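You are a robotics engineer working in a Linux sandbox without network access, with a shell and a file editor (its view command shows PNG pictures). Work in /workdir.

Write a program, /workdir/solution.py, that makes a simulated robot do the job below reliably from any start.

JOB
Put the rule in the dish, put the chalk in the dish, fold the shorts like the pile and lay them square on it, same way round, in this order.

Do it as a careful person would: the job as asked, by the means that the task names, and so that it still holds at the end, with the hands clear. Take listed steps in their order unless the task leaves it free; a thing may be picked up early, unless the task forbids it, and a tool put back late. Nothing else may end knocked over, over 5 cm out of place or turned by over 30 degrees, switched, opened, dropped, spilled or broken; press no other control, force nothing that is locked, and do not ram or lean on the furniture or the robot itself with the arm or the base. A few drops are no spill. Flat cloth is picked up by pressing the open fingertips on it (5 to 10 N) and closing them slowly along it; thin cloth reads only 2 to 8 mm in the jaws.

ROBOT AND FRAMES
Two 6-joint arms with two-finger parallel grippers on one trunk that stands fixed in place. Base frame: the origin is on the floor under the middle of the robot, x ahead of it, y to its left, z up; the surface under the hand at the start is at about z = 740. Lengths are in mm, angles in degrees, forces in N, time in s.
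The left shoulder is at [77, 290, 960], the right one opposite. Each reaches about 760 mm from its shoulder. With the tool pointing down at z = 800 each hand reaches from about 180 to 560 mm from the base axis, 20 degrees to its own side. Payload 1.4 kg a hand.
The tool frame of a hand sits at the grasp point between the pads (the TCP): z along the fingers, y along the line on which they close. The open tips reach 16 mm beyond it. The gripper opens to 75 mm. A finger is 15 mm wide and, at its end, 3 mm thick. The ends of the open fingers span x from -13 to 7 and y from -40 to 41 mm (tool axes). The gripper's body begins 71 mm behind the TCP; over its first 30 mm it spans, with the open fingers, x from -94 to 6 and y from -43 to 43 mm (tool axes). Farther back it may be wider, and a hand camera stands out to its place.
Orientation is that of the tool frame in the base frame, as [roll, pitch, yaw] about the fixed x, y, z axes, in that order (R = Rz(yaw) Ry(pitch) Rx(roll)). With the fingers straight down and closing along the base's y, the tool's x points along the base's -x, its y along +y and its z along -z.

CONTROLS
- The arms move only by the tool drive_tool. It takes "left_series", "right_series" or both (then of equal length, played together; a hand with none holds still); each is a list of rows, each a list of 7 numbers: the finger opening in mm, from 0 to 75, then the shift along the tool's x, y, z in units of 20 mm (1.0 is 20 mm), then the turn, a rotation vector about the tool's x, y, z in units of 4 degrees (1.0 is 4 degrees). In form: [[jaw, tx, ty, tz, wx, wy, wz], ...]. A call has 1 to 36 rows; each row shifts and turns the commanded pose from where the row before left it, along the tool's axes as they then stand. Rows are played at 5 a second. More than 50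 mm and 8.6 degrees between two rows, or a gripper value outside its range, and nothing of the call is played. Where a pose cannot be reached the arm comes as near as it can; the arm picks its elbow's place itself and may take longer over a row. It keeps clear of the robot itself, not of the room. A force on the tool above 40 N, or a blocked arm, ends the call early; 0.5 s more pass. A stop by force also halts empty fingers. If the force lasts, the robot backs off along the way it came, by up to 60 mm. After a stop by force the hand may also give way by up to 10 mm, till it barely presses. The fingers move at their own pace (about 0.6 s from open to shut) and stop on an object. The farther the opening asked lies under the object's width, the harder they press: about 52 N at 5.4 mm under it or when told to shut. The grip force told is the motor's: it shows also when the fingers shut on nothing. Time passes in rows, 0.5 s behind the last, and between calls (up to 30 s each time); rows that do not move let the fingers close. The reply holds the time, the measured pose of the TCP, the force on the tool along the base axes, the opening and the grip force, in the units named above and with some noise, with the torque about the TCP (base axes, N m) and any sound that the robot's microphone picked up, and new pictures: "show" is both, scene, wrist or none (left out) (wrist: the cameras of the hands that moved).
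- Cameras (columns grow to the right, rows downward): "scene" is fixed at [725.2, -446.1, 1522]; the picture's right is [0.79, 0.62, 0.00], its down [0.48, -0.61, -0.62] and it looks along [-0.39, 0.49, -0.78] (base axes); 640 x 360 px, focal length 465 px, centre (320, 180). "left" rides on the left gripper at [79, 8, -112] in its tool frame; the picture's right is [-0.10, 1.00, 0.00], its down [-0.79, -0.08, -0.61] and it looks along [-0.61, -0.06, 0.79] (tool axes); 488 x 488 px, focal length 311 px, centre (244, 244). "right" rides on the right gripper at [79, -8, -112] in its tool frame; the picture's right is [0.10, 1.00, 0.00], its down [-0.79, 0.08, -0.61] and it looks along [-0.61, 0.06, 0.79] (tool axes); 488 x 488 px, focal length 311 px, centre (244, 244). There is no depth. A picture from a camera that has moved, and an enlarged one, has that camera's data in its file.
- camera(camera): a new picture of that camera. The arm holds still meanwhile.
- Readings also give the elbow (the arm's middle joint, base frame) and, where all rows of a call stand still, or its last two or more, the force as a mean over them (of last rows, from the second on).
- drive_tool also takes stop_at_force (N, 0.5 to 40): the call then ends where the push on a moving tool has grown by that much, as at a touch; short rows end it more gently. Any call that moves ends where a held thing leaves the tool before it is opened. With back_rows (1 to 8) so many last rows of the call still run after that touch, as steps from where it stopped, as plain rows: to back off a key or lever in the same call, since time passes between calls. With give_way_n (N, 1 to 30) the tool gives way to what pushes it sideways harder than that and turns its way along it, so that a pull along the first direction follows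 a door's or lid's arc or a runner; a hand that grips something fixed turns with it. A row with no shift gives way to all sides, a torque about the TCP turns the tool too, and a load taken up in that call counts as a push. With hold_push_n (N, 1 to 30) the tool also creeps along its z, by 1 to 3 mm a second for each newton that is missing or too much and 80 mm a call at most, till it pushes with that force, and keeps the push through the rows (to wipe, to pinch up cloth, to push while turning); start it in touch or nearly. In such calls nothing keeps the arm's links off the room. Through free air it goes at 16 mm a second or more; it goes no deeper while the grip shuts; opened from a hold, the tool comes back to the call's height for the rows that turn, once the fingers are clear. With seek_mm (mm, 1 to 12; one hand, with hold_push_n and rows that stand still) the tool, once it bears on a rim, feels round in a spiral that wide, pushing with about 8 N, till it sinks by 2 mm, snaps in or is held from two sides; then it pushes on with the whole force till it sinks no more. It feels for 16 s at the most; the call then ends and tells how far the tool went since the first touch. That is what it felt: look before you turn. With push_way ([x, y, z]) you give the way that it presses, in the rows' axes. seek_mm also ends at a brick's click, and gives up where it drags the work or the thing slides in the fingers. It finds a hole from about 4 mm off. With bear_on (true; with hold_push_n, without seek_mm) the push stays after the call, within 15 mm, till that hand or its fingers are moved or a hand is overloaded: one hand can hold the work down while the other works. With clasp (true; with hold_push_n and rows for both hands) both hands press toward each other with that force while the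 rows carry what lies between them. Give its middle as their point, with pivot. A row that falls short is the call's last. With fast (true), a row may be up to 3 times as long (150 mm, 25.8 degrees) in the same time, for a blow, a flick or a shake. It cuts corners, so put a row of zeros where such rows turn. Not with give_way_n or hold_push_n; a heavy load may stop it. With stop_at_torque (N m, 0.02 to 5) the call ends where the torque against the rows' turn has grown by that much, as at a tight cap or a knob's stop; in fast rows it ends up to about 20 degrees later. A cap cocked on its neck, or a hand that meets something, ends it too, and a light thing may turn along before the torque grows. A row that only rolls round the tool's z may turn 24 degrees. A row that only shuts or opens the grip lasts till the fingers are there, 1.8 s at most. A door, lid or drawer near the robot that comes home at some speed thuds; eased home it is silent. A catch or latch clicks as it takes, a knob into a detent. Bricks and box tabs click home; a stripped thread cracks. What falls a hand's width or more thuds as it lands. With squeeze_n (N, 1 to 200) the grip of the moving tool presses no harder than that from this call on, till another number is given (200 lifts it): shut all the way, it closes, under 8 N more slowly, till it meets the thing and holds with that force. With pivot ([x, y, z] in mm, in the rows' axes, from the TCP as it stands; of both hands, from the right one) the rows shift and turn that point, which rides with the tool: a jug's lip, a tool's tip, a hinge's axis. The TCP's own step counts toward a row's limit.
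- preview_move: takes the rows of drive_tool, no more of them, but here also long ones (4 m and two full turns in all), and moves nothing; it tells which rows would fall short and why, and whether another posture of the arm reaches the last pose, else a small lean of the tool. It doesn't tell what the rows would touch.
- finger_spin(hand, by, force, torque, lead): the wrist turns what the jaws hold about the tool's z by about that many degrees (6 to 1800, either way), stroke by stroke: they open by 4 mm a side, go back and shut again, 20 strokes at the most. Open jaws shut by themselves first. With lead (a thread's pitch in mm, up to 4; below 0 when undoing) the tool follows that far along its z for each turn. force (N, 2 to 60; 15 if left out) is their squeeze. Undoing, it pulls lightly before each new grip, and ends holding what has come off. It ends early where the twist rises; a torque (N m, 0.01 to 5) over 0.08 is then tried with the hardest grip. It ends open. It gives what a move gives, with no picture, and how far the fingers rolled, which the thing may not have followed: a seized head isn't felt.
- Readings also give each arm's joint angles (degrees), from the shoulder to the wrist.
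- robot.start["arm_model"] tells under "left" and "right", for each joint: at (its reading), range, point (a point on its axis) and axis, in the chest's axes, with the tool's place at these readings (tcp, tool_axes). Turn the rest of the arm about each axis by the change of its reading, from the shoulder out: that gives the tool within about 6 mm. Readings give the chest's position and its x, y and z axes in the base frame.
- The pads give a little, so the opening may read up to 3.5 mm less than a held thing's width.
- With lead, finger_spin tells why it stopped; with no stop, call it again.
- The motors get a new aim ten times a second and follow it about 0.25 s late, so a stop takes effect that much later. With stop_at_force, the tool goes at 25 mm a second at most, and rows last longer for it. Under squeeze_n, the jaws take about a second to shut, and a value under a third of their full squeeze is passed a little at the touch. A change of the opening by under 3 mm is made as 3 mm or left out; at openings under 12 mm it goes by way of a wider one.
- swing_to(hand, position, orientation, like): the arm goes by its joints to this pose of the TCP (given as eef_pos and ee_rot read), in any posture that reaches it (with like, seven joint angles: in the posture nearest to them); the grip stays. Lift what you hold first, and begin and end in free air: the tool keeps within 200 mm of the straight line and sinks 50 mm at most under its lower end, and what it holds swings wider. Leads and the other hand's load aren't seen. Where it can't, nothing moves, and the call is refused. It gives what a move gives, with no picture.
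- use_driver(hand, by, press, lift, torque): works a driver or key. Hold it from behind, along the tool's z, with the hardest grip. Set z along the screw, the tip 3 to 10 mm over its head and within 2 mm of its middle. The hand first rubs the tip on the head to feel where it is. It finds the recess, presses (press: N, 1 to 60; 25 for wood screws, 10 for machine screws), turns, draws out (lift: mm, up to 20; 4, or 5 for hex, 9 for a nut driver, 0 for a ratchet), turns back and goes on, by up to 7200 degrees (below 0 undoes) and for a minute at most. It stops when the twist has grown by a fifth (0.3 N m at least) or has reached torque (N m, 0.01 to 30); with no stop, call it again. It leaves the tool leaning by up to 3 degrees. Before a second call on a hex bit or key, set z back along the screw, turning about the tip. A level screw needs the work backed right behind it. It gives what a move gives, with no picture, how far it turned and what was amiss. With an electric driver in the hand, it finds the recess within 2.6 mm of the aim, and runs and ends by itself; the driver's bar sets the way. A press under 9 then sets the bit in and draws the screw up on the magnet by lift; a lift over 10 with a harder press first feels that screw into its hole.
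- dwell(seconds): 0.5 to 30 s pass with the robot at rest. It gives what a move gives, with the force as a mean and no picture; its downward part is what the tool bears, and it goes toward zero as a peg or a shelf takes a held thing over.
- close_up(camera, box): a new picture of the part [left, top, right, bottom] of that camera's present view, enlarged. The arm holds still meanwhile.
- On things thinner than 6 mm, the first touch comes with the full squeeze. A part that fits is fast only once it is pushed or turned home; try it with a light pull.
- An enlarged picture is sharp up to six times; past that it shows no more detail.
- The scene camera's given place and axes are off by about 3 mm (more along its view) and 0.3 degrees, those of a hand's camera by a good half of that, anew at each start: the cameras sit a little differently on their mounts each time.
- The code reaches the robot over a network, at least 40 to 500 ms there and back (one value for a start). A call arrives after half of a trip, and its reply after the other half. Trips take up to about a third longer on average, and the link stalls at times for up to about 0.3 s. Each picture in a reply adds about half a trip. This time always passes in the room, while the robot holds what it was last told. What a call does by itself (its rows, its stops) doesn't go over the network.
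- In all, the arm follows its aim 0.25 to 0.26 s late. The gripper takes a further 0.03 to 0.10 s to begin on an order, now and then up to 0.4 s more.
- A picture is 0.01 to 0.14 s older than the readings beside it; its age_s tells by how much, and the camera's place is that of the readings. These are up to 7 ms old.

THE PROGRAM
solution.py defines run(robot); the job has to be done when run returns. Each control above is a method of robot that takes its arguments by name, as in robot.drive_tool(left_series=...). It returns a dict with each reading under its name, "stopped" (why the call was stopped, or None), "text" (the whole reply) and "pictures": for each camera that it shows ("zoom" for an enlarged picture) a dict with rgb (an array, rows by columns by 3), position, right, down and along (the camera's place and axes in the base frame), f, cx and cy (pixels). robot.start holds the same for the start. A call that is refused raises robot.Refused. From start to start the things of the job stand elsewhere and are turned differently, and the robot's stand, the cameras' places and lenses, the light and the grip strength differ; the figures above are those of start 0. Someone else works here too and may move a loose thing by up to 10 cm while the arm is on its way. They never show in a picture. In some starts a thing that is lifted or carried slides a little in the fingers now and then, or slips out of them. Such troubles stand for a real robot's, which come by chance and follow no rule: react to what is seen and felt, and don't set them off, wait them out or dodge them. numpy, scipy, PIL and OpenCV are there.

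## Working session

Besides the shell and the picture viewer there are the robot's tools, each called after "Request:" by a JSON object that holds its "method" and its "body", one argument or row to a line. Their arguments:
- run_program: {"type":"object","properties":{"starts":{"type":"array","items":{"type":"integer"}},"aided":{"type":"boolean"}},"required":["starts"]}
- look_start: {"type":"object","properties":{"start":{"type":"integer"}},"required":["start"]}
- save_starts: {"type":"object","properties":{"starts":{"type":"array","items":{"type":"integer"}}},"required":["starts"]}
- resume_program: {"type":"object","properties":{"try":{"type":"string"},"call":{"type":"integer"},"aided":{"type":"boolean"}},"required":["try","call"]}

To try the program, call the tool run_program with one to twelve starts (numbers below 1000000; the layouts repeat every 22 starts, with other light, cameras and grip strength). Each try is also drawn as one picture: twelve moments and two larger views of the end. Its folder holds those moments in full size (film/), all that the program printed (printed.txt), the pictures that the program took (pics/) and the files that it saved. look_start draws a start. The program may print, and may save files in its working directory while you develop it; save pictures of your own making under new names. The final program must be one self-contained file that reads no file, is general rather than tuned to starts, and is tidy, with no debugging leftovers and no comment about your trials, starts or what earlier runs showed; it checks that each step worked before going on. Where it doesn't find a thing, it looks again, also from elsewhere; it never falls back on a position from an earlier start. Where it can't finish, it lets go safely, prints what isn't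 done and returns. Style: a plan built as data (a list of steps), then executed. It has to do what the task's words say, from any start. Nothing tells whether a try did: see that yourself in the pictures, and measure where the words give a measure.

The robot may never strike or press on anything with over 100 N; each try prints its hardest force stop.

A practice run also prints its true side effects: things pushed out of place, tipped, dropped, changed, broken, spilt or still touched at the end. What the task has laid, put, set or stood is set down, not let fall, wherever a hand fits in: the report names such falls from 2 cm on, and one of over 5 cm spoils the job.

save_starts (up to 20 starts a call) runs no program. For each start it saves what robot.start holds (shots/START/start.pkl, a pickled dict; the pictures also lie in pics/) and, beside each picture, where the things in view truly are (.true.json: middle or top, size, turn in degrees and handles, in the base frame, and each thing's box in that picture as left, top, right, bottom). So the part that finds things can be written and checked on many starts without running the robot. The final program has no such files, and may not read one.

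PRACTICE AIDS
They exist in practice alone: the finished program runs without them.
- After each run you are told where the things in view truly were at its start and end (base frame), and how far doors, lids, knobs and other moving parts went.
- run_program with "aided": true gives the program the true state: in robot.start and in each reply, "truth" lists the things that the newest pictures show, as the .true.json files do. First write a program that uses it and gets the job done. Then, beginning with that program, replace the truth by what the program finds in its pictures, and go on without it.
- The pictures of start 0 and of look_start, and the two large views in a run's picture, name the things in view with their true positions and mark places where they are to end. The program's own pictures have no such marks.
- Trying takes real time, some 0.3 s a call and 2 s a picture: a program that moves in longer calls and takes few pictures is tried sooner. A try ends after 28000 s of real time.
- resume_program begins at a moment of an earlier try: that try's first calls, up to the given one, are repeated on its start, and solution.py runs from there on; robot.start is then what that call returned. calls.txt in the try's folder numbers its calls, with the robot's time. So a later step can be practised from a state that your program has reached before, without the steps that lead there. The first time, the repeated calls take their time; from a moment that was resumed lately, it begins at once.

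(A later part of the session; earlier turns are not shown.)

```bash
cd /workdir; cat src/c_vision.py src/d_hands.py
```

```text
# ---------------------------------------------------------------- pictures

Rim = namedtuple('Rim', 'points normals slopes blur')


class FixedCamera:
    """The scene camera: its error is a small shift and turn."""

    spread = np.r_[[3.] * 3, np.radians([.3] * 3)]
    jitter = spread / 100

    def __init__(self):
        self.error = np.zeros(6)

    def camera_chain(self, place):
        return free_screws(place), np.zeros(6)


class Sight:
    """A picture, sorted into cloth, bare table and bright colours, with its camera's true place."""

    def __init__(self, picture, holder, balls):
        self.holder, self.slack = holder, np.zeros(6)
        self.focal, self.centre = picture['f'], np.array([picture['cx'], picture['cy']])
        self.read_place = np.array(picture['position'])
        self.read_axes = np.c_[picture['right'], picture['down'], picture['along']]
        screws, self.sag = holder.camera_chain(self.read_place)
        self.screws = np.r_[screws, free_screws(self.read_place)]
        self.correct()

        image = cv2.GaussianBlur(picture['rgb'].astype(np.float32), (0, 0), .9)
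        pale = image.min(-1)
        white = np.median(image[pale >= np.percentile(pale, 94)], axis=0)
        if white.min() < .8 * white.max():
            white = np.full(3, 210, np.float32)
        self.hue, self.saturation, self.value = cv2.split(cv2.cvtColor(image / white, cv2.COLOR_RGB2HSV))
        self.cloth = self.coloured(CLOTH_HUES, .16, .08) & (self.saturation < .7)
        robot = np.zeros(pale.shape, np.uint8)
        for (right, down, depth), radius in zip((balls[:, :3] - self.read_place) @ self.read_axes, balls[:, 3]):
            if depth > radius:
                middle = self.centre + self.focal * np.array([right, down]) / depth
                cv2.circle(robot, middle.astype(int).tolist(), int(self.focal * radius / depth), 1, -1)
        self.bare = (self.saturation < .2) & (self.value > .36) & ~self.coloured(CLOTH_HUES, .06) & (robot == 0)

    def correct(self):
        turn, shift, _ = chain(self.screws, np.r_[self.holder.error + self.sag, self.slack])
        self.place, self.axes = turn @ self.read_place + shift, turn @ self.read_axes

    def coloured(self, hues, saturation=.42, value=.15):
        mask = (self.hue >= hues[0]) & (self.hue < hues[1]) & (self.saturation > saturation) & (self.value > value)
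        return cv2.morphologyEx(mask.astype(np.uint8), cv2.MORPH_OPEN, np.ones((3, 3))) > 0

    def ground(self, pixels, z):
        """Where the rays through these pixels meet the level z."""
        rays = raised((pixels + .5 - self.centre) / self.focal, 1.) @ self.axes.T
        return self.place[:2] + rays[..., :2] * (z - self.place[2]) / np.minimum(rays[..., 2:], -.01)

    def pixels(self, points):
        seen = (points - self.place) @ self.axes
        return self.centre - .5 + self.focal * seen[..., :2] / np.maximum(seen[..., 2:], 1.)

    @staticmethod
    def at(mask, pixels):
        column, row = np.moveaxis(np.round(pixels).astype(int), -1, 0)
        inside = (row >= 0) & (row < mask.shape[0]) & (column >= 0) & (column < mask.shape[1])
        return inside & mask[row * inside, column * inside]

    def rim(self, z, doubt=2.5, radius=3.):
        """Where cloth borders on the bare table, for rounded edges at height z, give or take doubt."""
        pixels, outward = [np.zeros((0, 2))], [np.zeros((0, 2))]
        for contour in cv2.findContours(self.cloth.astype(np.uint8), cv2.RETR_LIST, cv2.CHAIN_APPROX_NONE)[0]:
            if len(contour) > 60:
                line = gaussian_filter1d(contour[:, 0].astype(float), 2.5, axis=0, mode='wrap')
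                normal = (np.roll(line, -2, 0) - np.roll(line, 2, 0))[:, ::-1] * [-1, 1]
                normal /= norm(normal)[:, None] + 1e-9
                clear = self.at(self.bare, line + 4 * normal) | self.at(self.bare, line + 7 * normal)
                pixels.append((line + .5 * normal)[clear][::3])
                outward.append(normal[clear][::3])
        pixels, outward = np.vstack(pixels), np.vstack(outward)
        points = self.ground(pixels, z)
        normals = (self.ground(pixels + outward[:, ::-1] * [-1, 1], z) - points)[:, ::-1] * [-1, 1]
        normals /= norm(normals)[:, None] + 1e-9
        grain = ((self.ground(pixels + outward, z) - points) * normals).sum(1)
        normals *= np.sign(grain)[:, None]
        slopes = ((points - self.place[:2]) * normals).sum(1) / (self.place[2] - z)
        points = points - normals * (radius * (np.hypot(1, slopes) - 1))[:, None]
        blur = np.sqrt(1 + (.6 * grain) ** 2 + (doubt * slopes) ** 2)
        good = (np.abs(slopes) < 2.5) & (np.abs(grain) < 6)
        return Rim(points[good], normals[good], slopes[good], blur[good])

    def box(self, thing, z=TABLE):
        """The frame of a thing that stands at height z, if the picture shows all of it."""
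        mask = cv2.morphologyEx(self.coloured(thing.hues).astype(np.uint8), cv2.MORPH_CLOSE, np.ones((5, 5)))
        parts = sorted(cv2.findContours(mask, cv2.RETR_EXTERNAL, cv2.CHAIN_APPROX_SIMPLE)[0],
                       key=cv2.contourArea, reverse=True)[:3]
        for contour in parts + [np.vstack(parts[:count]) for count in range(2, len(parts) + 1)]:
            hull = cv2.convexHull(contour)[:, 0]
            low, high = (self.ground(hull, level).astype(np.float32) for level in (z, z + thing.height))
            area, shared = cv2.intersectConvexConvex(low, high)
            if area > 0:
                middle, (length, width), angle = cv2.minAreaRect(shared)
                if length < width:
                    length, width, angle = width, length, angle + 90
                frame = Frame(middle, wrap(angle, 180))
                if shared[:, 0, 0].min() < PLATE[0] - 10 and .75 * thing.length < length < thing.length:
                    frame, length = frame.moved(u=(length - thing.length) / 2), thing.length    # end under the plate
                if (-14 < length - thing.length < 10 and abs(width - thing.width) < 9
                        and (WORKSPACE[0] < middle).all() and (middle < WORKSPACE[1]).all()):
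                    return frame
        return None

    def shows(self, thing, frame):
        """Whether the thing's colour is seen along much of the place where it is thought to lie."""
        line = frame.world(np.linspace([-thing.length / 2, 0], [thing.length / 2, 0], 20))
        return self.at(self.coloured(thing.hues), self.pixels(raised(line, TABLE + thing.height * .7))).mean() > .55

    def agrees(self, thing, frame):
        """Whether the picture shows no bare table where the thing is thought to stand, and it nowhere else."""
        half = np.array([thing.length, thing.width]) / 2
        inner = frame.world(np.mgrid[-1:1:15j, -1:1:15j].reshape(2, -1).T * (half - 8))
        pixels = np.argwhere(self.coloured(thing.hues))[::7, ::-1]
        beyond = np.min([(np.abs(frame.local(self.ground(pixels, z))) - half).max(1)
                         for z in (TABLE, TABLE + thing.height / 2, TABLE + thing.height)], axis=0)
        return (len(pixels) > 50 and ((beyond > 9) & (beyond < 120)).mean() < .02
                and self.at(self.bare, self.pixels(raised(inner, TABLE + thing.height))).mean() < .03)


def pairs(rim, points, normals, gate):
    """For each point of a rim, the nearest given point that faces the same way, and whether it is near."""
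    distance, nearest = cKDTree(np.c_[points, normals * gate * 1.5]).query(np.c_[rim.points, rim.normals * gate * 1.5])
    return nearest, distance < gate + 6


def calibrate(sights, within=None, gates=(50, 40, 30, 20, 12, 8, 5, 5)):
    """Finds the errors of arms and scene camera that make all sights agree on the cloth's outline."""
    holders = list(dict.fromkeys(sight.holder for sight in sights))
    parts = [holder.error for holder in holders] + [sight.slack for sight in sights]
    spread = np.concatenate([holder.spread for holder in holders] + [sight.holder.jitter for sight in sights])
    columns = np.split(np.arange(len(spread)), np.cumsum([len(part) for part in parts])[:-1])
    for gate in gates:
        views = []
        for index, sight in enumerate(sights):
            rim = sight.rim(TABLE + 4)
            if within is not None:
                rim = Rim(*(part[within(rim.points)] for part in rim))
            if len(rim.points) > 10:
                plane = raised(rim.normals, rim.slopes)
                own = np.r_[columns[holders.index(sight.holder)], columns[len(holders) + index]]
                effects = np.zeros((len(plane), len(spread)))
                effects[:, own] = np.c_[np.cross(raised(rim.points, TABLE + 4), plane), plane] @ sight.screws.T
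                views.append((rim, effects))
        matrix, pull = np.diag(spread ** -2), -np.concatenate(parts) / spread ** 2
        for index, (rim, effects) in enumerate(views):
            for other, other_effects in views[:index]:
                nearest, near = pairs(rim, other.points, other.normals, gate)
                misses = ((rim.points - other.points[nearest]) * rim.normals).sum(1)
                noise = rim.blur ** 2 + other.blur[nearest] ** 2
                weights = near / (noise + misses ** 2 * noise / (noise + gate ** 2 / 9)) / (3 * len(views))
                rows = effects - other_effects[nearest]
                matrix += rows.T @ (rows * weights[:, None])
                pull -= rows.T @ (misses * weights)
        change = np.linalg.solve(matrix, pull)
        for part, own in zip(parts, columns):
            part += change[own]
        for sight in sights:
            sight.correct()


def patches(sights, z=TABLE + 4, cell=2.):
    """The outlines of the patches of cloth that the sights show at height z, the largest first."""
    plan = np.stack(np.meshgrid(*(np.arange(low, high, cell) for low, high in WORKSPACE.T)), -1)
    points, votes = raised(plan, z), 0.
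    for sight in sights:
        pixels = sight.pixels(points)
        sharpness = (sight.focal * (sight.place[2] - z) / norm(points - sight.place) ** 2) ** 2
        votes += sharpness * (sight.at(sight.cloth, pixels) * 1. - sight.at(sight.bare, pixels))
    mask = cv2.morphologyEx((votes > 0).astype(np.uint8), cv2.MORPH_OPEN, np.ones((5, 5)))
    contours = sorted(cv2.findContours(mask, cv2.RETR_EXTERNAL, cv2.CHAIN_APPROX_NONE)[0], key=cv2.contourArea)
    return [WORKSPACE[0] + cell * gaussian_filter1d(contour[:, 0].astype(float), 1.5, axis=0, mode='wrap')
            for contour in contours[::-1] if cv2.contourArea(contour) * cell ** 2 > 15000]


def outward(outline):
    """The outward normals of a closed outline."""
    normals = (np.roll(outline, -3, 0) - np.roll(outline, 3, 0))[:, ::-1] * [-1, 1]
    return normals / norm(normals)[:, None] * np.sign((normals * (outline - outline.mean(0))).sum())


def straight(first, last):
    """The points of a straight edge and its normals, which point to its left."""
    points = np.linspace(first, last, int(norm(np.subtract(last, first)) / 2) + 2)
    return points, np.tile(Frame(first, heading(points[1] - points[0])).v, (len(points), 1))


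def track(sights, frame, edges, z, doubt=2.5, rise=1., least_slope=-3., first_gate=40., trust=(40., 40., 10.)):
    """Moves a frame till its edges (points, normals) lie on the rims of cloth that the sights show.

    The edges lie at height z, all of them give or take rise, each one give or take doubt.
    trust is how far the frame's u, v and angle may be off beforehand.
    Returns the frame, how unsure these three still are, and the edges' height.
    """
    points, normals = (np.vstack(part) for part in zip(*edges))
    rim = Rim(*(np.concatenate(part) for part in zip(*(sight.rim(z, doubt) for sight in sights))))
    rim = Rim(*(part[rim.slopes > least_slope] for part in rim))
    moved, prior = np.zeros(4), np.diag(np.r_[trust, rise] ** -2.)
    for gate in np.geomspace(first_gate, 5, 9):
        seen = rim._replace(points=frame.local(rim.points - moved[3] * rim.slopes[:, None] * rim.normals),
                            normals=rim.normals @ frame.axes.T)
        nearest, near = pairs(seen, points, normals, gate)
        on, facing = points[nearest], normals[nearest]
        misses = ((seen.points - on) * facing).sum(1)
        weights = near / (rim.blur ** 2 + misses ** 2 * rim.blur ** 2 / (rim.blur ** 2 + gate ** 2 / 9)) / 10
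        rows = np.c_[facing, np.radians(on[:, 0] * facing[:, 1] - on[:, 1] * facing[:, 0]), rim.slopes]
        unsure = np.linalg.inv(prior + rows.T @ (rows * weights[:, None]))
        change = unsure @ (rows.T @ (misses * weights) - prior @ moved)
        frame, moved = frame.moved(*change[:3]), moved + change
    return frame, np.sqrt(np.diag(unsure))[:3], z + moved[3]


class Shorts:
    """The shape of shorts that lie open, in a frame at the crotch with u toward the waist."""

    def __init__(self, outline):
        tree, middle = cKDTree(outline), outline.mean(0)

        def lopsided(guess):
            frame = Frame(middle, guess[0]).moved(v=guess[1])
            return np.minimum(tree.query(frame.world(frame.local(outline[::4]) * [1, -1]))[0], 20).mean()

        first = min(((angle, 0.) for angle in range(-90, 90, 3)), key=lopsided)
        fit = minimize(lopsided, first, method='Nelder-Mead', options=dict(initial_simplex=first + 3 * np.eye(3, 2)))
        frame = Frame(middle, fit.x[0]).moved(v=fit.x[1])
        local = frame.local(outline)
        self.frame = frame.moved(u=local[np.abs(local[:, 1]) < 4, 0].min())
        self.points = self.frame.local(outline)
        self.normals = outward(self.points)
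        self.waist = np.median(self.points[(self.normals[:, 0] > .9) & (np.abs(self.points[:, 1]) < 150), 0])
        self.width = np.abs(self.points[:, 1]).max()
        seam = self.points[(self.normals[:, 1] > .6) & (self.points[:, 1] > self.width / 2)]
        self.seam = seam[np.argsort(seam[:, 0])]
        self.hem = self.seam[0, 0]
        self.lie_open = fit.fun < 6 and self.hem < -80 and abs(self.frame.angle) < 35

    def side(self, u):
        """How far the left side seam lies from the middle line."""
        return np.interp(u, *self.seam.T)

    def right_half(self):
        keep = self.points[:, 1] < -110
        return self.points[keep], self.normals[keep]


# ---------------------------------------------------------------- moving

class Hands:
    """Moves both arms in true poses and takes pictures."""

    def __init__(self, robot):
        self.robot, self.scene = robot, FixedCamera()
        self.arms = {side: Arm(robot.start, side) for side in SIDES}
        self.jaws = {side: 75. for side in SIDES}

    def pose(self, side):
        return self.arms[side].true(self.arms[side].joints)

    def aimed(self, side):
        """The pose that a hand was last told to take."""
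        return self.arms[side].true(self.arms[side].command)

    def holds(self, side, least=1.):
        return self.jaws[side] == 0 and self.arms[side].width > least

    def look(self, *cameras):
        balls = np.vstack([arm.balls() for arm in self.arms.values()])
        return [Sight(self.robot.camera(camera=name)['pictures'][name], self.arms.get(name, self.scene), balls)
                for name in cameras]

    def look_at(self, side, target, offset):
        """Takes a picture of target from about that far off."""
        other = self.arms[SIDES[side == 'left']]
        self.travel(**{side: self.arms[side].aim(target, target + offset, other)})
        return self.look(side)

    def play(self, rows, **options):
        """Plays rows of any number. Tells why they stopped early, if so."""
        for first in range(0, len(next(iter(rows.values()))), 36):
            reply = self.robot.drive_tool(**{side + '_series': series[first:first + 36]
                                             for side, series in rows.items()}, **options)
            for arm in self.arms.values():
                arm.read(reply)
            if reply['stopped']:
                break
        for arm in map(self.arms.get, rows):
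            if reply['stopped'] or 'out of reach' in reply['text'] and np.abs(arm.joints - arm.command).max() > .07:
                arm.command = arm.joints
            elif 'hold_push_n' in options:
                arm.rebase(UP * (arm.forward(arm.joints)[0] - arm.forward(arm.command)[0]))
        return reply['stopped']

    def move(self, keys, step=30., by_joints=False, rest=0, **options):
        """Drives the hands through their lists of key poses, in step, then lets them rest for some rows."""
        keys = {side: [self.aimed(side), *poses] for side, poses in keys.items()}
        counts = np.max([[self.arms[side].count(first, last, step, by_joints) for first, last in zip(poses, poses[1:])]
                         for side, poses in keys.items()], axis=0)
        rows = {}
        for side, poses in keys.items():
            arm, way, jaws = self.arms[side], [self.arms[side].command], []
            for first, last, count in zip(poses, poses[1:], counts):
                self.jaws[side] = self.jaws[side] if last.jaw is None else float(last.jaw)
                way += list(arm.between(first, last, count, by_joints)[1:])
                jaws += [self.jaws[side]] * count
            shifts, turns = arm.steps(way + way[-1:] * rest)
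            rows[side] = np.c_[jaws + jaws[-1:] * rest, shifts / 20, turns / 4].tolist()
            arm.command = way[-1]
        return self.play(rows, **options)

    def travel(self, **goals):
        """Swings the hands through free air."""
        if self.move({side: [goal] for side, goal in goals.items()}, 38., by_joints=True):
            raise Failed('a hand was stopped on its way')

    def settle(self, step=30., **goals):
        """Goes straight to poses in free air, and makes up for what the soft joints stay behind."""
        for _ in range(3):
            stopped = self.move({side: [goal] for side, goal in goals.items()}, step, rest=3)
            misses = {side: self.pose(side).tip - goal.tip for side, goal in goals.items()}
            if stopped or max(map(norm, misses.values())) < 4.5:
                return stopped
            for side, miss in misses.items():
                self.arms[side].rebase(.6 * miss)

    def grip(self, side, jaw, rows=4, **options):
        self.jaws[side] = float(jaw)
        return self.play({side: [[self.jaws[side]] + [0.] * 6] * rows}, **options)

    def pressing(self, side, force):
        """The options of a call in which the hand presses down with this force."""
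        return dict(hold_push_n=force, push_way=(-self.pose(side).axes[2]).tolist())

    def touch(self, side, force):
        """Lets the hand sink until it bears on something."""
        for _ in range(6):
            height = self.pose(side).tip[2]
            self.grip(side, self.jaws[side], 3, **self.pressing(side, force))
            if height - self.pose(side).tip[2] < 4:
                return
        raise Failed(f'the {side} hand finds nothing under it')

    def withdraw(self, *sides):
        """Draws open hands back along their fingers, and up."""
        self.move({side: [backed(self.aimed(side), 40, 15), backed(self.aimed(side), 60, 70)] for side in sides})

    def park(self, *sides):
        self.travel(**{side: Pose(np.array(PARKED[side][:3]), tool_axes(*PARKED[side][3:]), 75) for side in sides})
```

```bash
cd /workdir; cat src/e_things.py src/f_cloth.py
```

```text
# ---------------------------------------------------------------- looking the table over

class Job:
    """The hands, and what is known of the table."""

    def __init__(self, robot):
        self.hands = Hands(robot)
        self.places = {}      # last seen frame of each small thing
        self.in_dish = []     # those that have been put in the dish
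        self.shorts = None    # their shape
        self.frame = None     # where they lie
        self.pile = None


def look_at_corners(hands, outline, inset=110):
    sights = []
    for side, sign in zip(SIDES, (1, -1)):
        for ahead in (-1, 1):
            corner = raised(outline[(outline @ [ahead, sign]).argmax()], TABLE)
            sights += hands.look_at(side, corner, [-inset * ahead, -inset * sign, 330])
        hands.park(side)
    return sights


def survey(job):
    """Looks the table over from many postures, which also tells how far the arms' readings are off."""
    hands = job.hands
    hands.park(*SIDES)
    sights = hands.look('scene', *SIDES)
    for side in SIDES:
        for view in SURVEY[side]:
            hands.travel(**{side: Pose(np.array(view[:3]), tool_axes(*view[3:]), 75)})
            sights += hands.look(side)
        hands.park(side)
    calibrate(sights)
    for inset in (110, 200):
        outline = next(iter(patches(sights)), None)
        if outline is None:
            raise Failed('no cloth is to be seen')
        sights += look_at_corners(hands, outline, inset)
        tree = cKDTree(patches(sights)[0])
        calibrate(sights, lambda points: tree.query(points)[0] < 15, (12, 8, 5, 5))
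        job.shorts = Shorts(patches(sights)[0])
        if job.shorts.lie_open:
            job.frame = job.shorts.frame
            for thing in (RULE, CHALK, DISH):
                job.places[thing] = spot(sights, thing)
            return
    raise Failed('the shorts do not lie open and flat with their legs toward the robot')


# ---------------------------------------------------------------- rule and chalk

Hold = namedtuple('Hold', 'pitch along')


def spot(sights, thing, z=TABLE):
    """Where the nearest of the sights that show a thing whole has it, or None."""
    seen = [(norm(raised(frame.origin, z) - sight.place) / sight.focal, frame)
            for sight in sights for frame in [sight.box(thing, z)] if frame]
    return min(seen, key=lambda pair: pair[0])[1] if seen else None


def find(job, *things):
    """Looks for things with the empty left hand: where they were last seen, then all over the table."""
    found = {}
    for thing in things:
        last = job.places[thing]
        targets = ([last.origin] if last else []) + [(x, y) for y in (200, -50) for x in (330, 600)]
        views = [(target, offset) for target in targets for offset in ([-80, 0, 330], [60, -130, 330])]
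        while thing not in found:
            if not views:
                raise Failed(f'the {thing.name} is not to be seen')
            target, offset = views.pop(0)
            sights = job.hands.look_at('left', raised(target, TABLE), offset) + job.hands.look('scene')
            found.update({other: frame for other in things for frame in [spot(sights, other)] if frame})
    job.places.update(found)


def corners_in_dish(job, thing):
    """A thing's corners in the frame of the dish, or None if it does not lie within it."""
    corners = np.array([[1, 1], [1, -1], [-1, 1], [-1, -1]]) * [thing.length / 2, thing.width / 2]
    corners = job.places[DISH].local(job.places[thing].world(corners))
    return corners if (np.abs(corners) < [DISH.length / 2, DISH.width / 2]).all() else None


def grasp(arm, frame, z, alongs=(0,), pitch=0.):
    """The least leaning pose whose fingers close across frame, and how it holds what lies there."""
    choices = []
    for way in (frame, frame.moved(turn=180)):
        for along in alongs:
            tip = raised(way.world([along, 0]), z)
            lean = arm.lean(tip, way.angle, pitch, level=3., floor=z + 20)
            if lean:
                pose = Pose(tip, tool_axes(way.angle, *lean), None)
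                twist = np.degrees(arm.solve(tip, pose.axes)[0][5])
                cost = (lean[0] - pitch) ** 2 + 3 * lean[1] ** 2 + 2 * along ** 2 + (twist / 8) ** 2
                choices.append((cost, pose, Hold(lean[0], along)))
    if not choices:
        raise Failed(f'the left hand cannot reach {frame.origin.round()}')
    return min(choices, key=lambda choice: choice[0])[1:]


def pick_up(job, thing):
    """Closes in on a thing under the hand's eye and lifts it. Tells how it is held, or None."""
    hands, arm = job.hands, job.hands.arms['left']
    alongs = np.linspace(-1, 1, 7) * (thing.length / 2 - 12)
    floor = TABLE + (0 if corners_in_dish(job, thing) is None else DISH_FLOOR)
    for attempt in range(4):
        aimed = job.places[thing]
        pose, hold = grasp(arm, aimed, floor + GRIP_HEIGHT, alongs)
        tilt = abs(pose.axes[2, 1])
        hands.travel(left=backed(pose, 60, 60, 75))
        hands.move(dict(left=[backed(pose, 20, 20 + 40 * tilt)]), rest=2)
        sight = hands.look('left')[0]
        job.places[thing] = sight.box(thing, floor) or aimed
        if norm(job.places[thing].origin - aimed.origin) < 12:
            break
    if not sight.shows(thing, job.places[thing]):
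        return None
    opening = thing.width + 28 - 12 * tilt
    pose = Pose(pose.tip + raised(job.places[thing].origin - aimed.origin, 0), pose.axes, opening)
    hands.settle(left=backed(pose, 0, 24 + tilt * opening / 2, opening))
    if not hands.move(dict(left=[backed(pose, 0, tilt * opening / 3)]), 10., stop_at_force=25):
        hands.grip('left', 0, 7, squeeze_n=30)
        lifted = backed(hands.aimed('left'), 0, CARRY_HEIGHT)
        if -5 < arm.width - thing.width < 10 and not hands.move(dict(left=[lifted]), 15.) and hands.holds('left', 10):
            return hold
    return None


def set_down(job, thing, side, hold):
    """Carries the held thing low over the table and sets it down lengthwise on one side of the dish."""
    hands, arm = job.hands, job.hands.arms['left']
    start = hands.aimed('left')
    for _ in range(3):
        dish = job.places[DISH]
        outward_by = np.clip(PLATE[0] + DISH.length / 2 - dish.origin[0], 0, (DISH.length - thing.length) / 2 - 10)
        place = dish.moved(outward_by, side * DISH.width / 5.2)
        pose, placing = grasp(arm, place, TABLE + DISH_FLOOR + GRIP_HEIGHT, [hold.along], hold.pitch)
        dip = abs(np.sin(np.radians(hold.pitch - placing.pitch))) * (thing.length / 2 + abs(hold.along))
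        stopped = hands.move(dict(left=[backed(pose, 0, CARRY_HEIGHT + dip)]), 22., by_joints=True, rest=2)
        if stopped or not hands.holds('left', 10):
            return
        if hands.look('left')[0].agrees(DISH, dish):
            job.places[thing] = place
            hands.settle(12., left=backed(pose, 0, 14 + dip))
            if dip > 4:
                # Held lightly, a slanting thing swivels flat in the fingers as its low end meets the dish.
                hands.move(dict(left=[backed(pose, 0, 3)]), 6., squeeze_n=6)
            hands.touch('left', 4)
            return
        if hands.move(dict(left=[start]), 22., by_joints=True):
            return
        watched = hands.look_at('right', raised(dish.origin, TABLE), [40, -280, 330]) + hands.look('scene', 'left')
        job.places[DISH] = spot(watched, DISH) or dish
        hands.park('right')
    hands.touch('left', 4)


def put_in_dish(job, thing, leave_room):
    """Puts a thing in the dish, clear of what is there. With leave_room, it has to end in one half of it."""
    hands = job.hands
    for _ in range(7):
        find(job, DISH, thing, *job.in_dish)
        corners = corners_in_dish(job, thing)
        if corners is not None and (not leave_room or np.abs(corners[:, 1].mean()) > np.ptp(corners[:, 1]) / 2):
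            job.in_dish.append(thing)
            return
        taken = sum(job.places[DISH].local(job.places[other].origin)[1] for other in job.in_dish)
        hold = pick_up(job, thing)
        if hold:
            set_down(job, thing, -1 if taken >= 0 else 1, hold)
        hands.grip('left', max(hands.jaws['left'], thing.width + 12))
        hands.withdraw('left')
    raise Failed(f'the {thing.name} does not get into the dish')


# ---------------------------------------------------------------- folding

def pinch(hands, side, force):
    """Presses the open fingertips on cloth and closes them slowly along it."""
    hands.touch(side, force)
    hands.grip(side, 0, 5, squeeze_n=20, **hands.pressing(side, force))
    return hands.holds(side)


def carry(hands, stations, step):
    """Moves hands that hold cloth through stations (a pose for each), and makes sure that they still do."""
    keys = {side: [station[side] for station in stations] for side in stations[0]}
    if hands.move(keys, step) or not all(hands.holds(side, .3) for side in keys):
        raise Failed('the cloth has slipped out of the fingers')


def locate_shorts(job):
    """Brings the place of the open shorts up to date."""
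    shorts = job.shorts
    sights = look_at_corners(job.hands, job.frame.world(shorts.points))
    job.frame = track(sights, job.frame, [(shorts.points, shorts.normals)], TABLE + 4, first_gate=110)[0]


def waist_grip(job):
    """Where along the left side seam the right hand is to take the shorts, and by how much it falls short."""
    along = job.shorts.waist - np.arange(72, 121, 4.)
    places = job.frame.world(np.c_[along, job.shorts.side(along) - 6])
    excess = norm(places - job.hands.arms['right'].base) - PINCH_REACH
    best = np.maximum(excess, 0).argmin()
    return along[best], excess[best]


def draw_near(job):
    """Slides the open shorts toward the robot, if the right hand cannot reach their far side."""
    hands, arm = job.hands, job.hands.arms['right']
    hands.park('left')
    for _ in range(4):
        locate_shorts(job)
        excess = waist_grip(job)[1]
        if excess <= 0:
            return
        start, end = (raised(job.frame.world([25 - way, 0]), TABLE + 6) for way in (0, 1.3 * excess + 8))
        pose = arm.reach(start, job.frame.angle, 10, jaw=75, level=20.)
        hands.travel(right=backed(pose, 30, 70))
        hands.settle(right=backed(pose, 0, 12))
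        hands.touch('right', 8)
        pose = hands.aimed('right')
        hands.move(dict(right=[pose._replace(tip=pose.tip + end - start)]), 6., **hands.pressing('right', 8))
        hands.withdraw('right')
        hands.park('right')
    raise Failed('the shorts cannot be brought within reach')


def take_edge(job, side, along, pitch):
    """Pinches up the left side seam. Tells how much cloth there is between the grip and the middle line."""
    hands, shorts = job.hands, job.shorts
    for opening, depth in EDGE_BITES:
        def above(height):
            tip = raised(job.frame.world([along, shorts.side(along) - depth + opening / 2]), TABLE + height)
            return hands.arms[side].reach(tip, job.frame.angle, pitch, -2, opening, level=30., floor=TABLE + 28)

        hands.travel(**{side: backed(above(18), 30, 70, 75)})
        job.frame = track(hands.look(side), job.frame, [(shorts.points, shorts.normals)], TABLE + 4, first_gate=20,
                          trust=(6., 6., .5))[0]
        hands.settle(**{side: above(18)})
        if pinch(hands, side, 7):
            hands.move({side: [backed(hands.aimed(side), 0, 25)]}, rest=2)
            if hands.holds(side, 1.5):
                return shorts.side(along) - depth
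        hands.grip(side, opening)
        hands.withdraw(side)
    raise Failed(f'the {side} hand gets no hold of the shorts')


def fold_lengthwise(job):
    """Lays the left half over the right half, by its side seam."""
    hands, shorts = job.hands, job.shorts
    along = dict(left=shorts.hem + 55, right=waist_grip(job)[0])
    pitch = dict(left=-5, right=30)
    span = {side: take_edge(job, side, along[side], pitch[side]) for side in SIDES}

    def grips(frame, places, rolls):
        """The poses of both hands, at places (shift along the seam, v, height) in a frame."""
        return {side: hands.arms[side].reach(raised(frame.world([along[side] + places[side][0], places[side][1]]),
                                                    TABLE + places[side][2]), frame.angle, pitch[side], roll)
                for side, roll in zip(SIDES, rolls)}

    def lifted(out, up, slope):
        """Both grips in one plane of that slope, the left one at these parts of its span."""
        way = np.array([0, np.cos(np.radians(slope)), np.sin(np.radians(slope))])
        return {side: span['left'] * np.array([0, out, up]) - (span['left'] - span[side]) * way for side in SIDES}

    def over(part):
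        """That part of the way from above the middle line down to the right side seam."""
        arc = (1 + TUNE['bulge'] * part * (1 - part)) * np.array([0, -part, 1 - part])
        return {side: (span[side] - 8) * arc + part * np.array(TUNE[side]) + 20 * UP for side in SIDES}

    # Lifting the seam slides the shorts to the left, where the left hand can follow them down again.
    goal = Frame(FOLDING_PLACE, job.frame.angle)
    midway = Frame((job.frame.origin + goal.origin) / 2, goal.angle)
    carry(hands, [grips(job.frame, lifted(1, .36, 20), (-10, 0)), grips(midway, lifted(.85, .71, 45), (-35, 0)),
                  grips(goal, lifted(.63, .95, 62), (-50, 10))], 30.)
    carry(hands, [grips(goal, over(part), (-65, TUNE['rr'] / 2)) for part in (0, .25, .5)], 25.)
    job.frame = track(hands.look(*SIDES, 'scene'), goal, [shorts.right_half()], TABLE + 4)[0]
    landing = grips(job.frame, over(1), (-50, TUNE['rr']))
    carry(hands, [grips(job.frame, over(.75), (-60, TUNE['rr'])), landing], 15.)
    hands.settle(**landing)
    hands.look(*SIDES)

    # The strip that was in the jaws stands up: the open fingers stroke it outward and flat.
    opened = {side: Pose(raised(pose.tip[:2], TABLE + TUNE['h'] + 15 * abs(pose.axes[2, 1])), pose.axes, 30)
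              for side, pose in landing.items()}
    hands.settle(**opened)
    hands.look(*SIDES)
    hands.move({side: [pose._replace(tip=pose.tip + raised(-out * job.frame.v, up)) for out, up in ((70, 0), (80, 30))]
                for side, pose in opened.items()}, 12.)
    hands.withdraw(*SIDES)
    hands.park(*SIDES)


def locate_halved(job):
    """Finds where the halved shorts lie, and makes sure that they are halved."""
    hands, shorts = job.hands, job.shorts
    sights = []
    for side, target, offset in (('right', [-120, -260], [60, 0]), ('right', [220, -170], [-120, -20]),
                                 ('left', [180, -20], [-100, 20]), ('left', [-100, -40], [40, 20])):
        sights += hands.look_at(side, raised(job.frame.world(target), TABLE), raised(offset @ job.frame.axes, 340))
        if target[0] * (side == 'right' or -1) > 0:
            hands.park(side)
    job.frame = track(sights, job.frame, [shorts.right_half()], TABLE + 4, first_gate=90)[0]
    outline = job.frame.local(patches(sights, TABLE + 8)[0])
    print('halved', outline.min(0), outline.max(0), [np.median(outline[(outward(outline)[:, 1] > .9) & (abs(outline[:, 0] - u) < 30), 1]) for u in (40, 140, 240)])


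def fold_across(job):
    """Lifts the halved shorts by the crease till the legs hang, and lays them back on their legs."""
    hands, shorts, frame = job.hands, job.shorts, job.frame
    crease = shorts.waist - job.pile.length - 6
    legs = crease - shorts.hem
    across = dict(left=-40., right=30 - shorts.side(crease))
    pitch = dict(left=32, right=12)

    def grips(ahead, height, roll, jaw=None):
        return {side: hands.arms[side].reach(raised(frame.world([crease + ahead, across[side]]), TABLE + height),
                                             frame.angle - 87, pitch[side], roll, jaw, level=1 + 20 * (roll == 0))
                for side in SIDES}

    hands.travel(**grips(0, 90, 0, 75))
    hands.settle(**grips(0, 28, 0))
    for side in SIDES:
        if not pinch(hands, side, 12):
            raise Failed(f'the {side} hand gets no hold of the crease')
    snap(job, (480, -170, 750), 200); truths(job)
    carry(hands, [grips(ahead * legs, height * legs, roll)
                  for ahead, height, roll in ((.14, .3, 10), (.54, .7, 40), (.92, 1.06, 65))], 20.)
    snap(job, (480, -170, 800), 200); truths(job)
    carry(hands, [grips(ahead * legs, height * legs, roll)
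                  for ahead, height, roll in ((.92, .93, 65), (.7, .75, 65), (.44, .5, 60), (.09, .14, 55))], 15.)
    hands.move(dict(left=[backed(hands.aimed('left'), 0, 5, 40)]), rest=3)
    hands.withdraw('left')
    job.frame = frame.moved(u=shorts.waist - 15)
```

```bash
cd /workdir; cat src/g_pile.py src/h_plan.py dev/devlib.py dev/e17.py dev/mk.sh
```

```text
# ---------------------------------------------------------------- the pile
# Folded shorts have their frame where spine and waistband meet; u and v point away from them.

Pile = namedtuple('Pile', 'frame length top outline')


def straight_edges(shorts):
    """The spine and the waistband's edge of folded shorts."""
    return [straight([-230, 0], [-12, 0]), straight([0, -12], [0, 12 - shorts.side(shorts.waist - 15)])]


def measure_pile(job):
    """Finds the pile: where its top pair lies, which way round, and how long it is folded."""
    hands, height, sights = job.hands, TABLE + 24, []

    def outline():
        return next((patch for patch in patches(sights, height)
                     if job.frame.local(patch.mean(0))[1] < -job.shorts.width - 50), None)

    for target in ((430, -750), (430, -600), (620, -700), (280, -820)):
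        sights += hands.look_at('right', raised(target, height), [-130, 30, 380])
        if outline() is not None:
            break
    else:
        raise Failed('the pile is not to be seen')
    for offset in ([-150, 0, 380], [-20, 80, 380]):
        sights += hands.look_at('right', raised(outline().mean(0), height), offset)
    middle, _, angle = cv2.minAreaRect(outline().astype(np.float32))
    # The folded pair leaves one corner of its rectangle empty: beside the waistband, away from the spine.
    frame = min((Frame(middle, wrap(angle + turn)) for turn in range(0, 360, 90)),
                key=lambda frame: (frame.local(outline()) @ [1, -1]).max())
    if abs(wrap(frame.angle - job.frame.angle)) > 45:
        raise Failed('the pile is turned too far for the shorts to be laid on it the same way round')
    frame = frame.moved(*frame.local(outline()).max(0))
    for edge, offset in (([-130, -30], [-30, -100]), ([-30, -90], [-140, 0]), ([-40, -40], [-100, -90])):
        sights += hands.look_at('right', raised(frame.world(edge), height), raised(offset @ frame.axes, 330))
    frame, _, height = track(sights, frame, straight_edges(job.shorts), height, rise=6., least_slope=.05)
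    local = frame.local(outline())
    job.pile = Pile(frame, -np.median(local[outward(local)[:, 0] < -.9, 0]), height + 8, outline())


def watch_folded(job, first_gate):
    """Brings the frame of the folded shorts up to date, with the left hand's eye."""
    frame = job.frame
    sights = job.hands.look_at('left', raised(frame.world([-70, -30]), TABLE), [-30, 60, 330])
    job.frame = track(sights + job.hands.look('scene'), frame, straight_edges(job.shorts), TABLE + 8, doubt=4.,
                      rise=3., first_gate=first_gate)[0]


def plan_tow(start, angle, grip, weight, goal, base):
    """The way of a grip that tows folded shorts like a trailer into the goal frame: its points and their turn.

    grip and weight are the places of the grip and of the middle of the shorts' weight, in their frame.
    """
    corners = np.array([[0, 0], [-280, 0], [-280, -290], [0, -200]])

    def tow(choice):
        length, sways = choice[0] / 30, np.interp(np.linspace(0, 4, 30), range(5), choice[1:])
        angles = angle + np.degrees(np.cumsum(length * np.sin(np.radians(sways))) / (1.25 * norm(grip - weight)))
        pulls = np.radians(angles + heading(grip - weight) + sways)
        return start + length * np.cumsum(np.c_[np.cos(pulls), np.sin(pulls)], axis=0), angles

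    def faults(choice):
        points, angles = tow(choice)
        misses = Frame(points[-1], angles[-1]).world(corners - grip) - goal.world(corners)
        return np.r_[misses.ravel(), choice[1:] / 14, np.diff(choice[1:]) / 20,
                     np.maximum(norm(points - base) - TOW_REACH, 0) / 2]

    first = np.r_[norm(goal.world(grip) - start) + 1, np.zeros(5)]
    return tow(least_squares(faults, first, bounds=([0] + [-55] * 5, [2000] + [55] * 5), x_scale=10.).x)


def lay_on_pile(job):
    """Tows the folded shorts by the outer end of their crease up onto the pile."""
    hands, arm, shorts, pile = job.hands, job.hands.arms['right'], job.shorts, job.pile
    along = np.linspace(shorts.hem, shorts.waist, 50)
    widths = shorts.side(along)
    weight = np.average(np.c_[np.abs(along - shorts.waist + pile.length) - pile.length, -widths / 2], 0, widths)
    for leg in range(20):
        watch_folded(job, 25 if leg else 40)
        start = hands.pose('right').tip[:2]
        grip = job.frame.local(start)
        points, angles = plan_tow(start, job.frame.angle, grip, weight, pile.frame, arm.base)
        pace = norm(points[1] - points[0])
        count = len(points) if pace * len(points) < 55 else int(min(65 / pace, len(points) / 2))
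        print('   tow', hands.robot.n(), 'grip', grip, 'weight', weight, 'to go', round(pace * len(points)), 'angle', round(angles[count - 1], 1), 'end', round(angles[-1] - pile.frame.angle, 1))
        heights = np.interp(-pile.frame.local(points)[:, 1], [-150, -30, 150, 260],
                            [TABLE + 28, pile.top + 30, pile.top + 30, pile.top + 24])
        stations = [dict(right=arm.reach(raised(point, height), angle - 88, 12, 55, floor=height + 10, room=5))
                    for point, angle, height in list(zip(points, angles, heights))[count - 1::-int(20 / pace) - 1][::-1]]
        carry(hands, stations, 22.)
        if count == len(points):
            hands.settle(**stations[-1])
        job.frame = Frame(hands.pose('right').tip[:2], angles[count - 1]).moved(*-grip)
        if count == len(points):
            break
    watch_folded(job, 25)
    hands.move(dict(right=[backed(hands.aimed('right'), 0, 5, 40)]), rest=3)
    hands.withdraw('right')
    hands.park(*SIDES)


# ---------------------------------------------------------------- the plan

Step = namedtuple('Step', 'words action arguments', defaults=[()])

PLAN = [
    Step('look the table over', survey),
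    Step('put the rule in the dish', put_in_dish, (RULE, True)),
    Step('put the chalk in the dish', put_in_dish, (CHALK, False)),
    Step('bring the shorts within reach', draw_near),
    Step('fold the shorts lengthwise', fold_lengthwise),
    Step('check that fold', locate_halved),
    Step('measure the pile', measure_pile),
    Step('fold the shorts across', fold_across),
    Step('lay the shorts on the pile', lay_on_pile),
]


def let_go(hands):
    """Sets down whatever is held, and takes the hands away."""
    for side in SIDES:
        try:
            if hands.holds(side):
                hands.touch(side, 4)
                hands.grip(side, min(hands.arms[side].width + 25, 75))
            if hands.pose(side).tip[2] < TABLE + 120:
                hands.withdraw(side)
        except (Failed, hands.robot.Refused) as trouble:
            print(f'The {side} hand is not clear: {trouble}')


def run(robot):
    job = Job(robot)
    for index, step in enumerate(PLAN):
        try:
            step.action(job, *step.arguments)
        except (Failed, robot.Refused) as trouble:
            print(f'Stopped, because {trouble}. Not done: ' + '; '.join(step.words for step in PLAN[index:]) + '.')
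            let_go(job.hands)
            return
    print('The job is done.')
import pickle, time, builtins, os, traceback, copy
_log=open('my.txt','a')
def print(*a): builtins.print(*a,file=_log,flush=True)
np.set_printoptions(precision=1,suppress=True,linewidth=200)
class Log:
    def __init__(self, robot, base=0):
        self.robot = robot; self.start = robot.start; self.Refused = robot.Refused; self.base = base
        self.calls = [('start', {}, robot.start)]; self.last = robot.start; self.truth = {}; self.note(robot.start)
    def note(self, r):
        for t in r.get('truth', []): self.truth[t['name'] if t['name'] != 'folded shorts' else 'pile%d' % (t['centre'][2] > 756)] = t
    def __getattr__(self, name):
        f = getattr(self.robot, name)
        def call(**kw):
            t = time.time()
            r = f(**kw)
            r['real'] = time.time() - t
            self.calls.append((name, kw, r)); self.note(r)
            if 'left_eef_pos' in r: self.last = r
            if r.get('stopped') or 'out of reach' in r.get('text',''): print('  ! call', self.n(), r.get('stopped'), [l for l in r['text'].split('\n') if 'reach' in l])
            return r
        return call
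    def n(self): return self.base + len(self.calls) - 1
    def save(self):
        pickle.dump(self.calls, open('log.pkl', 'wb'))
def variant(tag):
    for i in range(100):
        try:
            os.close(os.open(f'/tmp/variant_{tag}_{i}', os.O_CREAT | os.O_EXCL)); return i
        except FileExistsError: pass
def start_no():
    return int(os.getcwd().split('start')[-1].split('_')[0])
Frame.__repr__ = lambda f: 'F(%.1f %.1f %.1f)' % (*f.origin, f.angle)
def _dump(o):
    if isinstance(o, dict): return ('dict', [(_dump(k), _dump(v)) for k, v in o.items()])
    if isinstance(o, list): return ('list', [_dump(v) for v in o])
    if isinstance(o, Thing): return ('thing', o.name)
    if isinstance(o, Pile): return ('pile', [_dump(v) for v in o])
    if isinstance(o, (Frame, Shorts, Arm, FixedCamera, Hands, Job)): return ('obj', type(o).__name__, _dump({k: v for k, v in vars(o).items() if k not in ('robot', 'sights')}))
    return ('raw', o)
def _load(d):
    if d[0] == 'dict': return {_load(k): _load(v) for k, v in d[1]}
    if d[0] == 'list': return [_load(v) for v in d[1]]
    if d[0] == 'thing': return dict(rule=RULE, chalk=CHALK, dish=DISH)[d[1]]
    if d[0] == 'pile': return Pile(*[_load(v) for v in d[1]])
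    if d[0] == 'obj':
        o = object.__new__(globals()[d[1]]); vars(o).update(_load(d[2])); return o
    return d[1]
def checkpoint(job, tag):
    h = job.hands; h.grip('left', h.jaws['left'], 1); r = h.robot
    pickle.dump((r.n(), _dump(job), r.truth), open('state_%d.pkl' % round(r.last['clock'] * 10), 'wb'))
    print('== checkpoint', tag, 'call', r.n(), 'clock', r.last['clock'], 'real', round(time.time() - _t0))
_t0 = time.time()
def make_job(robot):
    if robot.start['clock'] < .05: return Job(Log(robot))
    import glob
    c = robot.start['clock']
    files = [f for f in glob.glob('/workdir/runs/*_start%d/state_*.pkl' % start_no()) if abs(int(f.split('_')[-1][:-4]) / 10 - c) < .16]
    f = sorted(files)[-1]; n, d, truth = pickle.load(open(f, 'rb')); job = _load(d)
    job.hands.robot = Log(robot, n); job.hands.robot.truth = {**truth, **job.hands.robot.truth}
    for a in job.hands.arms.values(): a.read(robot.start)
    print('resumed from', f); return job
def run(robot):
    job = make_job(robot)
    try: body(job)
    except Exception: print(traceback.format_exc()[-900:])
    finally: job.hands.robot.save()
def true_frame(job, name):
    t = job.hands.robot.truth.get(name)
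    return t and Frame(t['centre'][:2], wrap(t['yaw'] + 90 * (t['size'][0] < t['size'][1]), 180))
def snap(job, centre=(450, -250, 780), half=330):
    robot = job.hands.robot
    if not hasattr(snap, 'p'): snap.p = robot.camera(camera='scene')['pictures']['scene']
    p = snap.p; d = np.array(centre) - p['position']; z = d @ p['along']
    u, v, h = p['cx'] + p['f'] * (d @ p['right']) / z, p['cy'] + p['f'] * (d @ p['down']) / z, half * p['f'] / z
    h = min(h, 179); w = h * 16 / 9; u = np.clip(u, w, 640 - w); v = np.clip(v, h, 360 - h)
    return robot.close_up(camera='scene', box=[int(u - w), int(v - h), int(u + w), int(v + h)])
def truths(job):
    T = job.hands.robot.truth
    for k in ('work shorts', 'pile1'):
        t = T.get(k)
        if t: print('   T', k, {a: (np.round(b).astype(int).tolist() if a != 'yaw' else b) for a, b in t.items() if a in ('centre', 'size', 'yaw', 'own_corners', 'corners', 'neck', 'top_z')})
_look = Hands.look
def look(self, *cameras):
    sights = _look(self, *cameras)
    for s, c, call in zip(sights, cameras, self.robot.calls[-len(cameras):]): call[2]['pictures'][c].update(true_place=s.place, true_axes=s.axes)
    return sights
Hands.look = look
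_play = Hands.play
def play(self, rows, **options):
    r = _play(self, rows, **options); self.robot.calls[-1][2]['true_tips'] = {s: (self.pose(s), self.aimed(s)) and (self.pose(s).tip, self.aimed(s).tip) for s in SIDES}; return r
Hands.play = play
_track = track; _job = [None]
def track(sights, frame, *a, **k):
    r = _track(sights, frame, *a, **k); robot = _job[0].hands.robot; t = robot.truth.get('work shorts')
    print('   track', robot.n(), frame, '->', r[0], 'sd', r[1], 'z %.1f' % r[2], 'truth', t and r[0].local(np.array(t['own_corners'] + [t['neck']])).round().astype(int).tolist()); return r
_make_job = make_job
def make_job(robot):
    _job[0] = _make_job(robot); return _job[0]
def report1(job):
    c = np.array(job.hands.robot.truth['work shorts']['own_corners']); f = job.frame
    print('S1 result hem', f.local(c[0]) - f.local(c[1]), 'waist', f.local(c[3]) - f.local(c[2]), 'z', c[:, 2], 'top', job.hands.robot.truth['work shorts']['top_z'])
def report3(job):
    T = job.hands.robot.truth; t, p = T['work shorts'], T['pile1']; f = Frame(p['centre'][:2], p['yaw'] + 90).moved(139, 158.5)
    print('RESULT pile est', f.local(job.pile.frame.origin), round(job.pile.frame.angle - f.angle, 1), 'corners', f.local(np.array(t['corners'])).round().tolist(), 'own', f.local(np.array(t['own_corners'] + [t['neck']])).round().tolist(), 'top', t['top_z'])
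TUNE = dict(bulge=.4, left=(-6, -5, 0), right=(12, -10, 0), rr=-30, h=26)
def body(job):
    for k in range(getattr(job, 'done', 0), min(len(PLAN), STOP)):
        step = PLAN[k]; step.action(job, *step.arguments); job.done = k + 1; name = step.action.__name__
        if name in ('fold_lengthwise', 'fold_across'): snap(job, (480, -170, 750), 200)
        if name == 'fold_lengthwise': report1(job)
        if name == 'fold_across': truths(job)
        if name == 'lay_on_pile':
            snap(job, (*job.pile.frame.world([-130, -150]), 780), 200)
            for off in ([-130, 30, 380], [60, 200, 300]): job.hands.look_at('right', raised(job.pile.frame.world([-130, -150]), 780), off)
            report3(job)
        print(name, job.frame, job.pile and job.pile[:3]); checkpoint(job, name)
STOP = 99
#!/bin/bash
cd /workdir; rm -f /tmp/variant_*; cat src/*.py dev/devlib.py "$@" > solution.py; python3 -m py_compile solution.py; date
```

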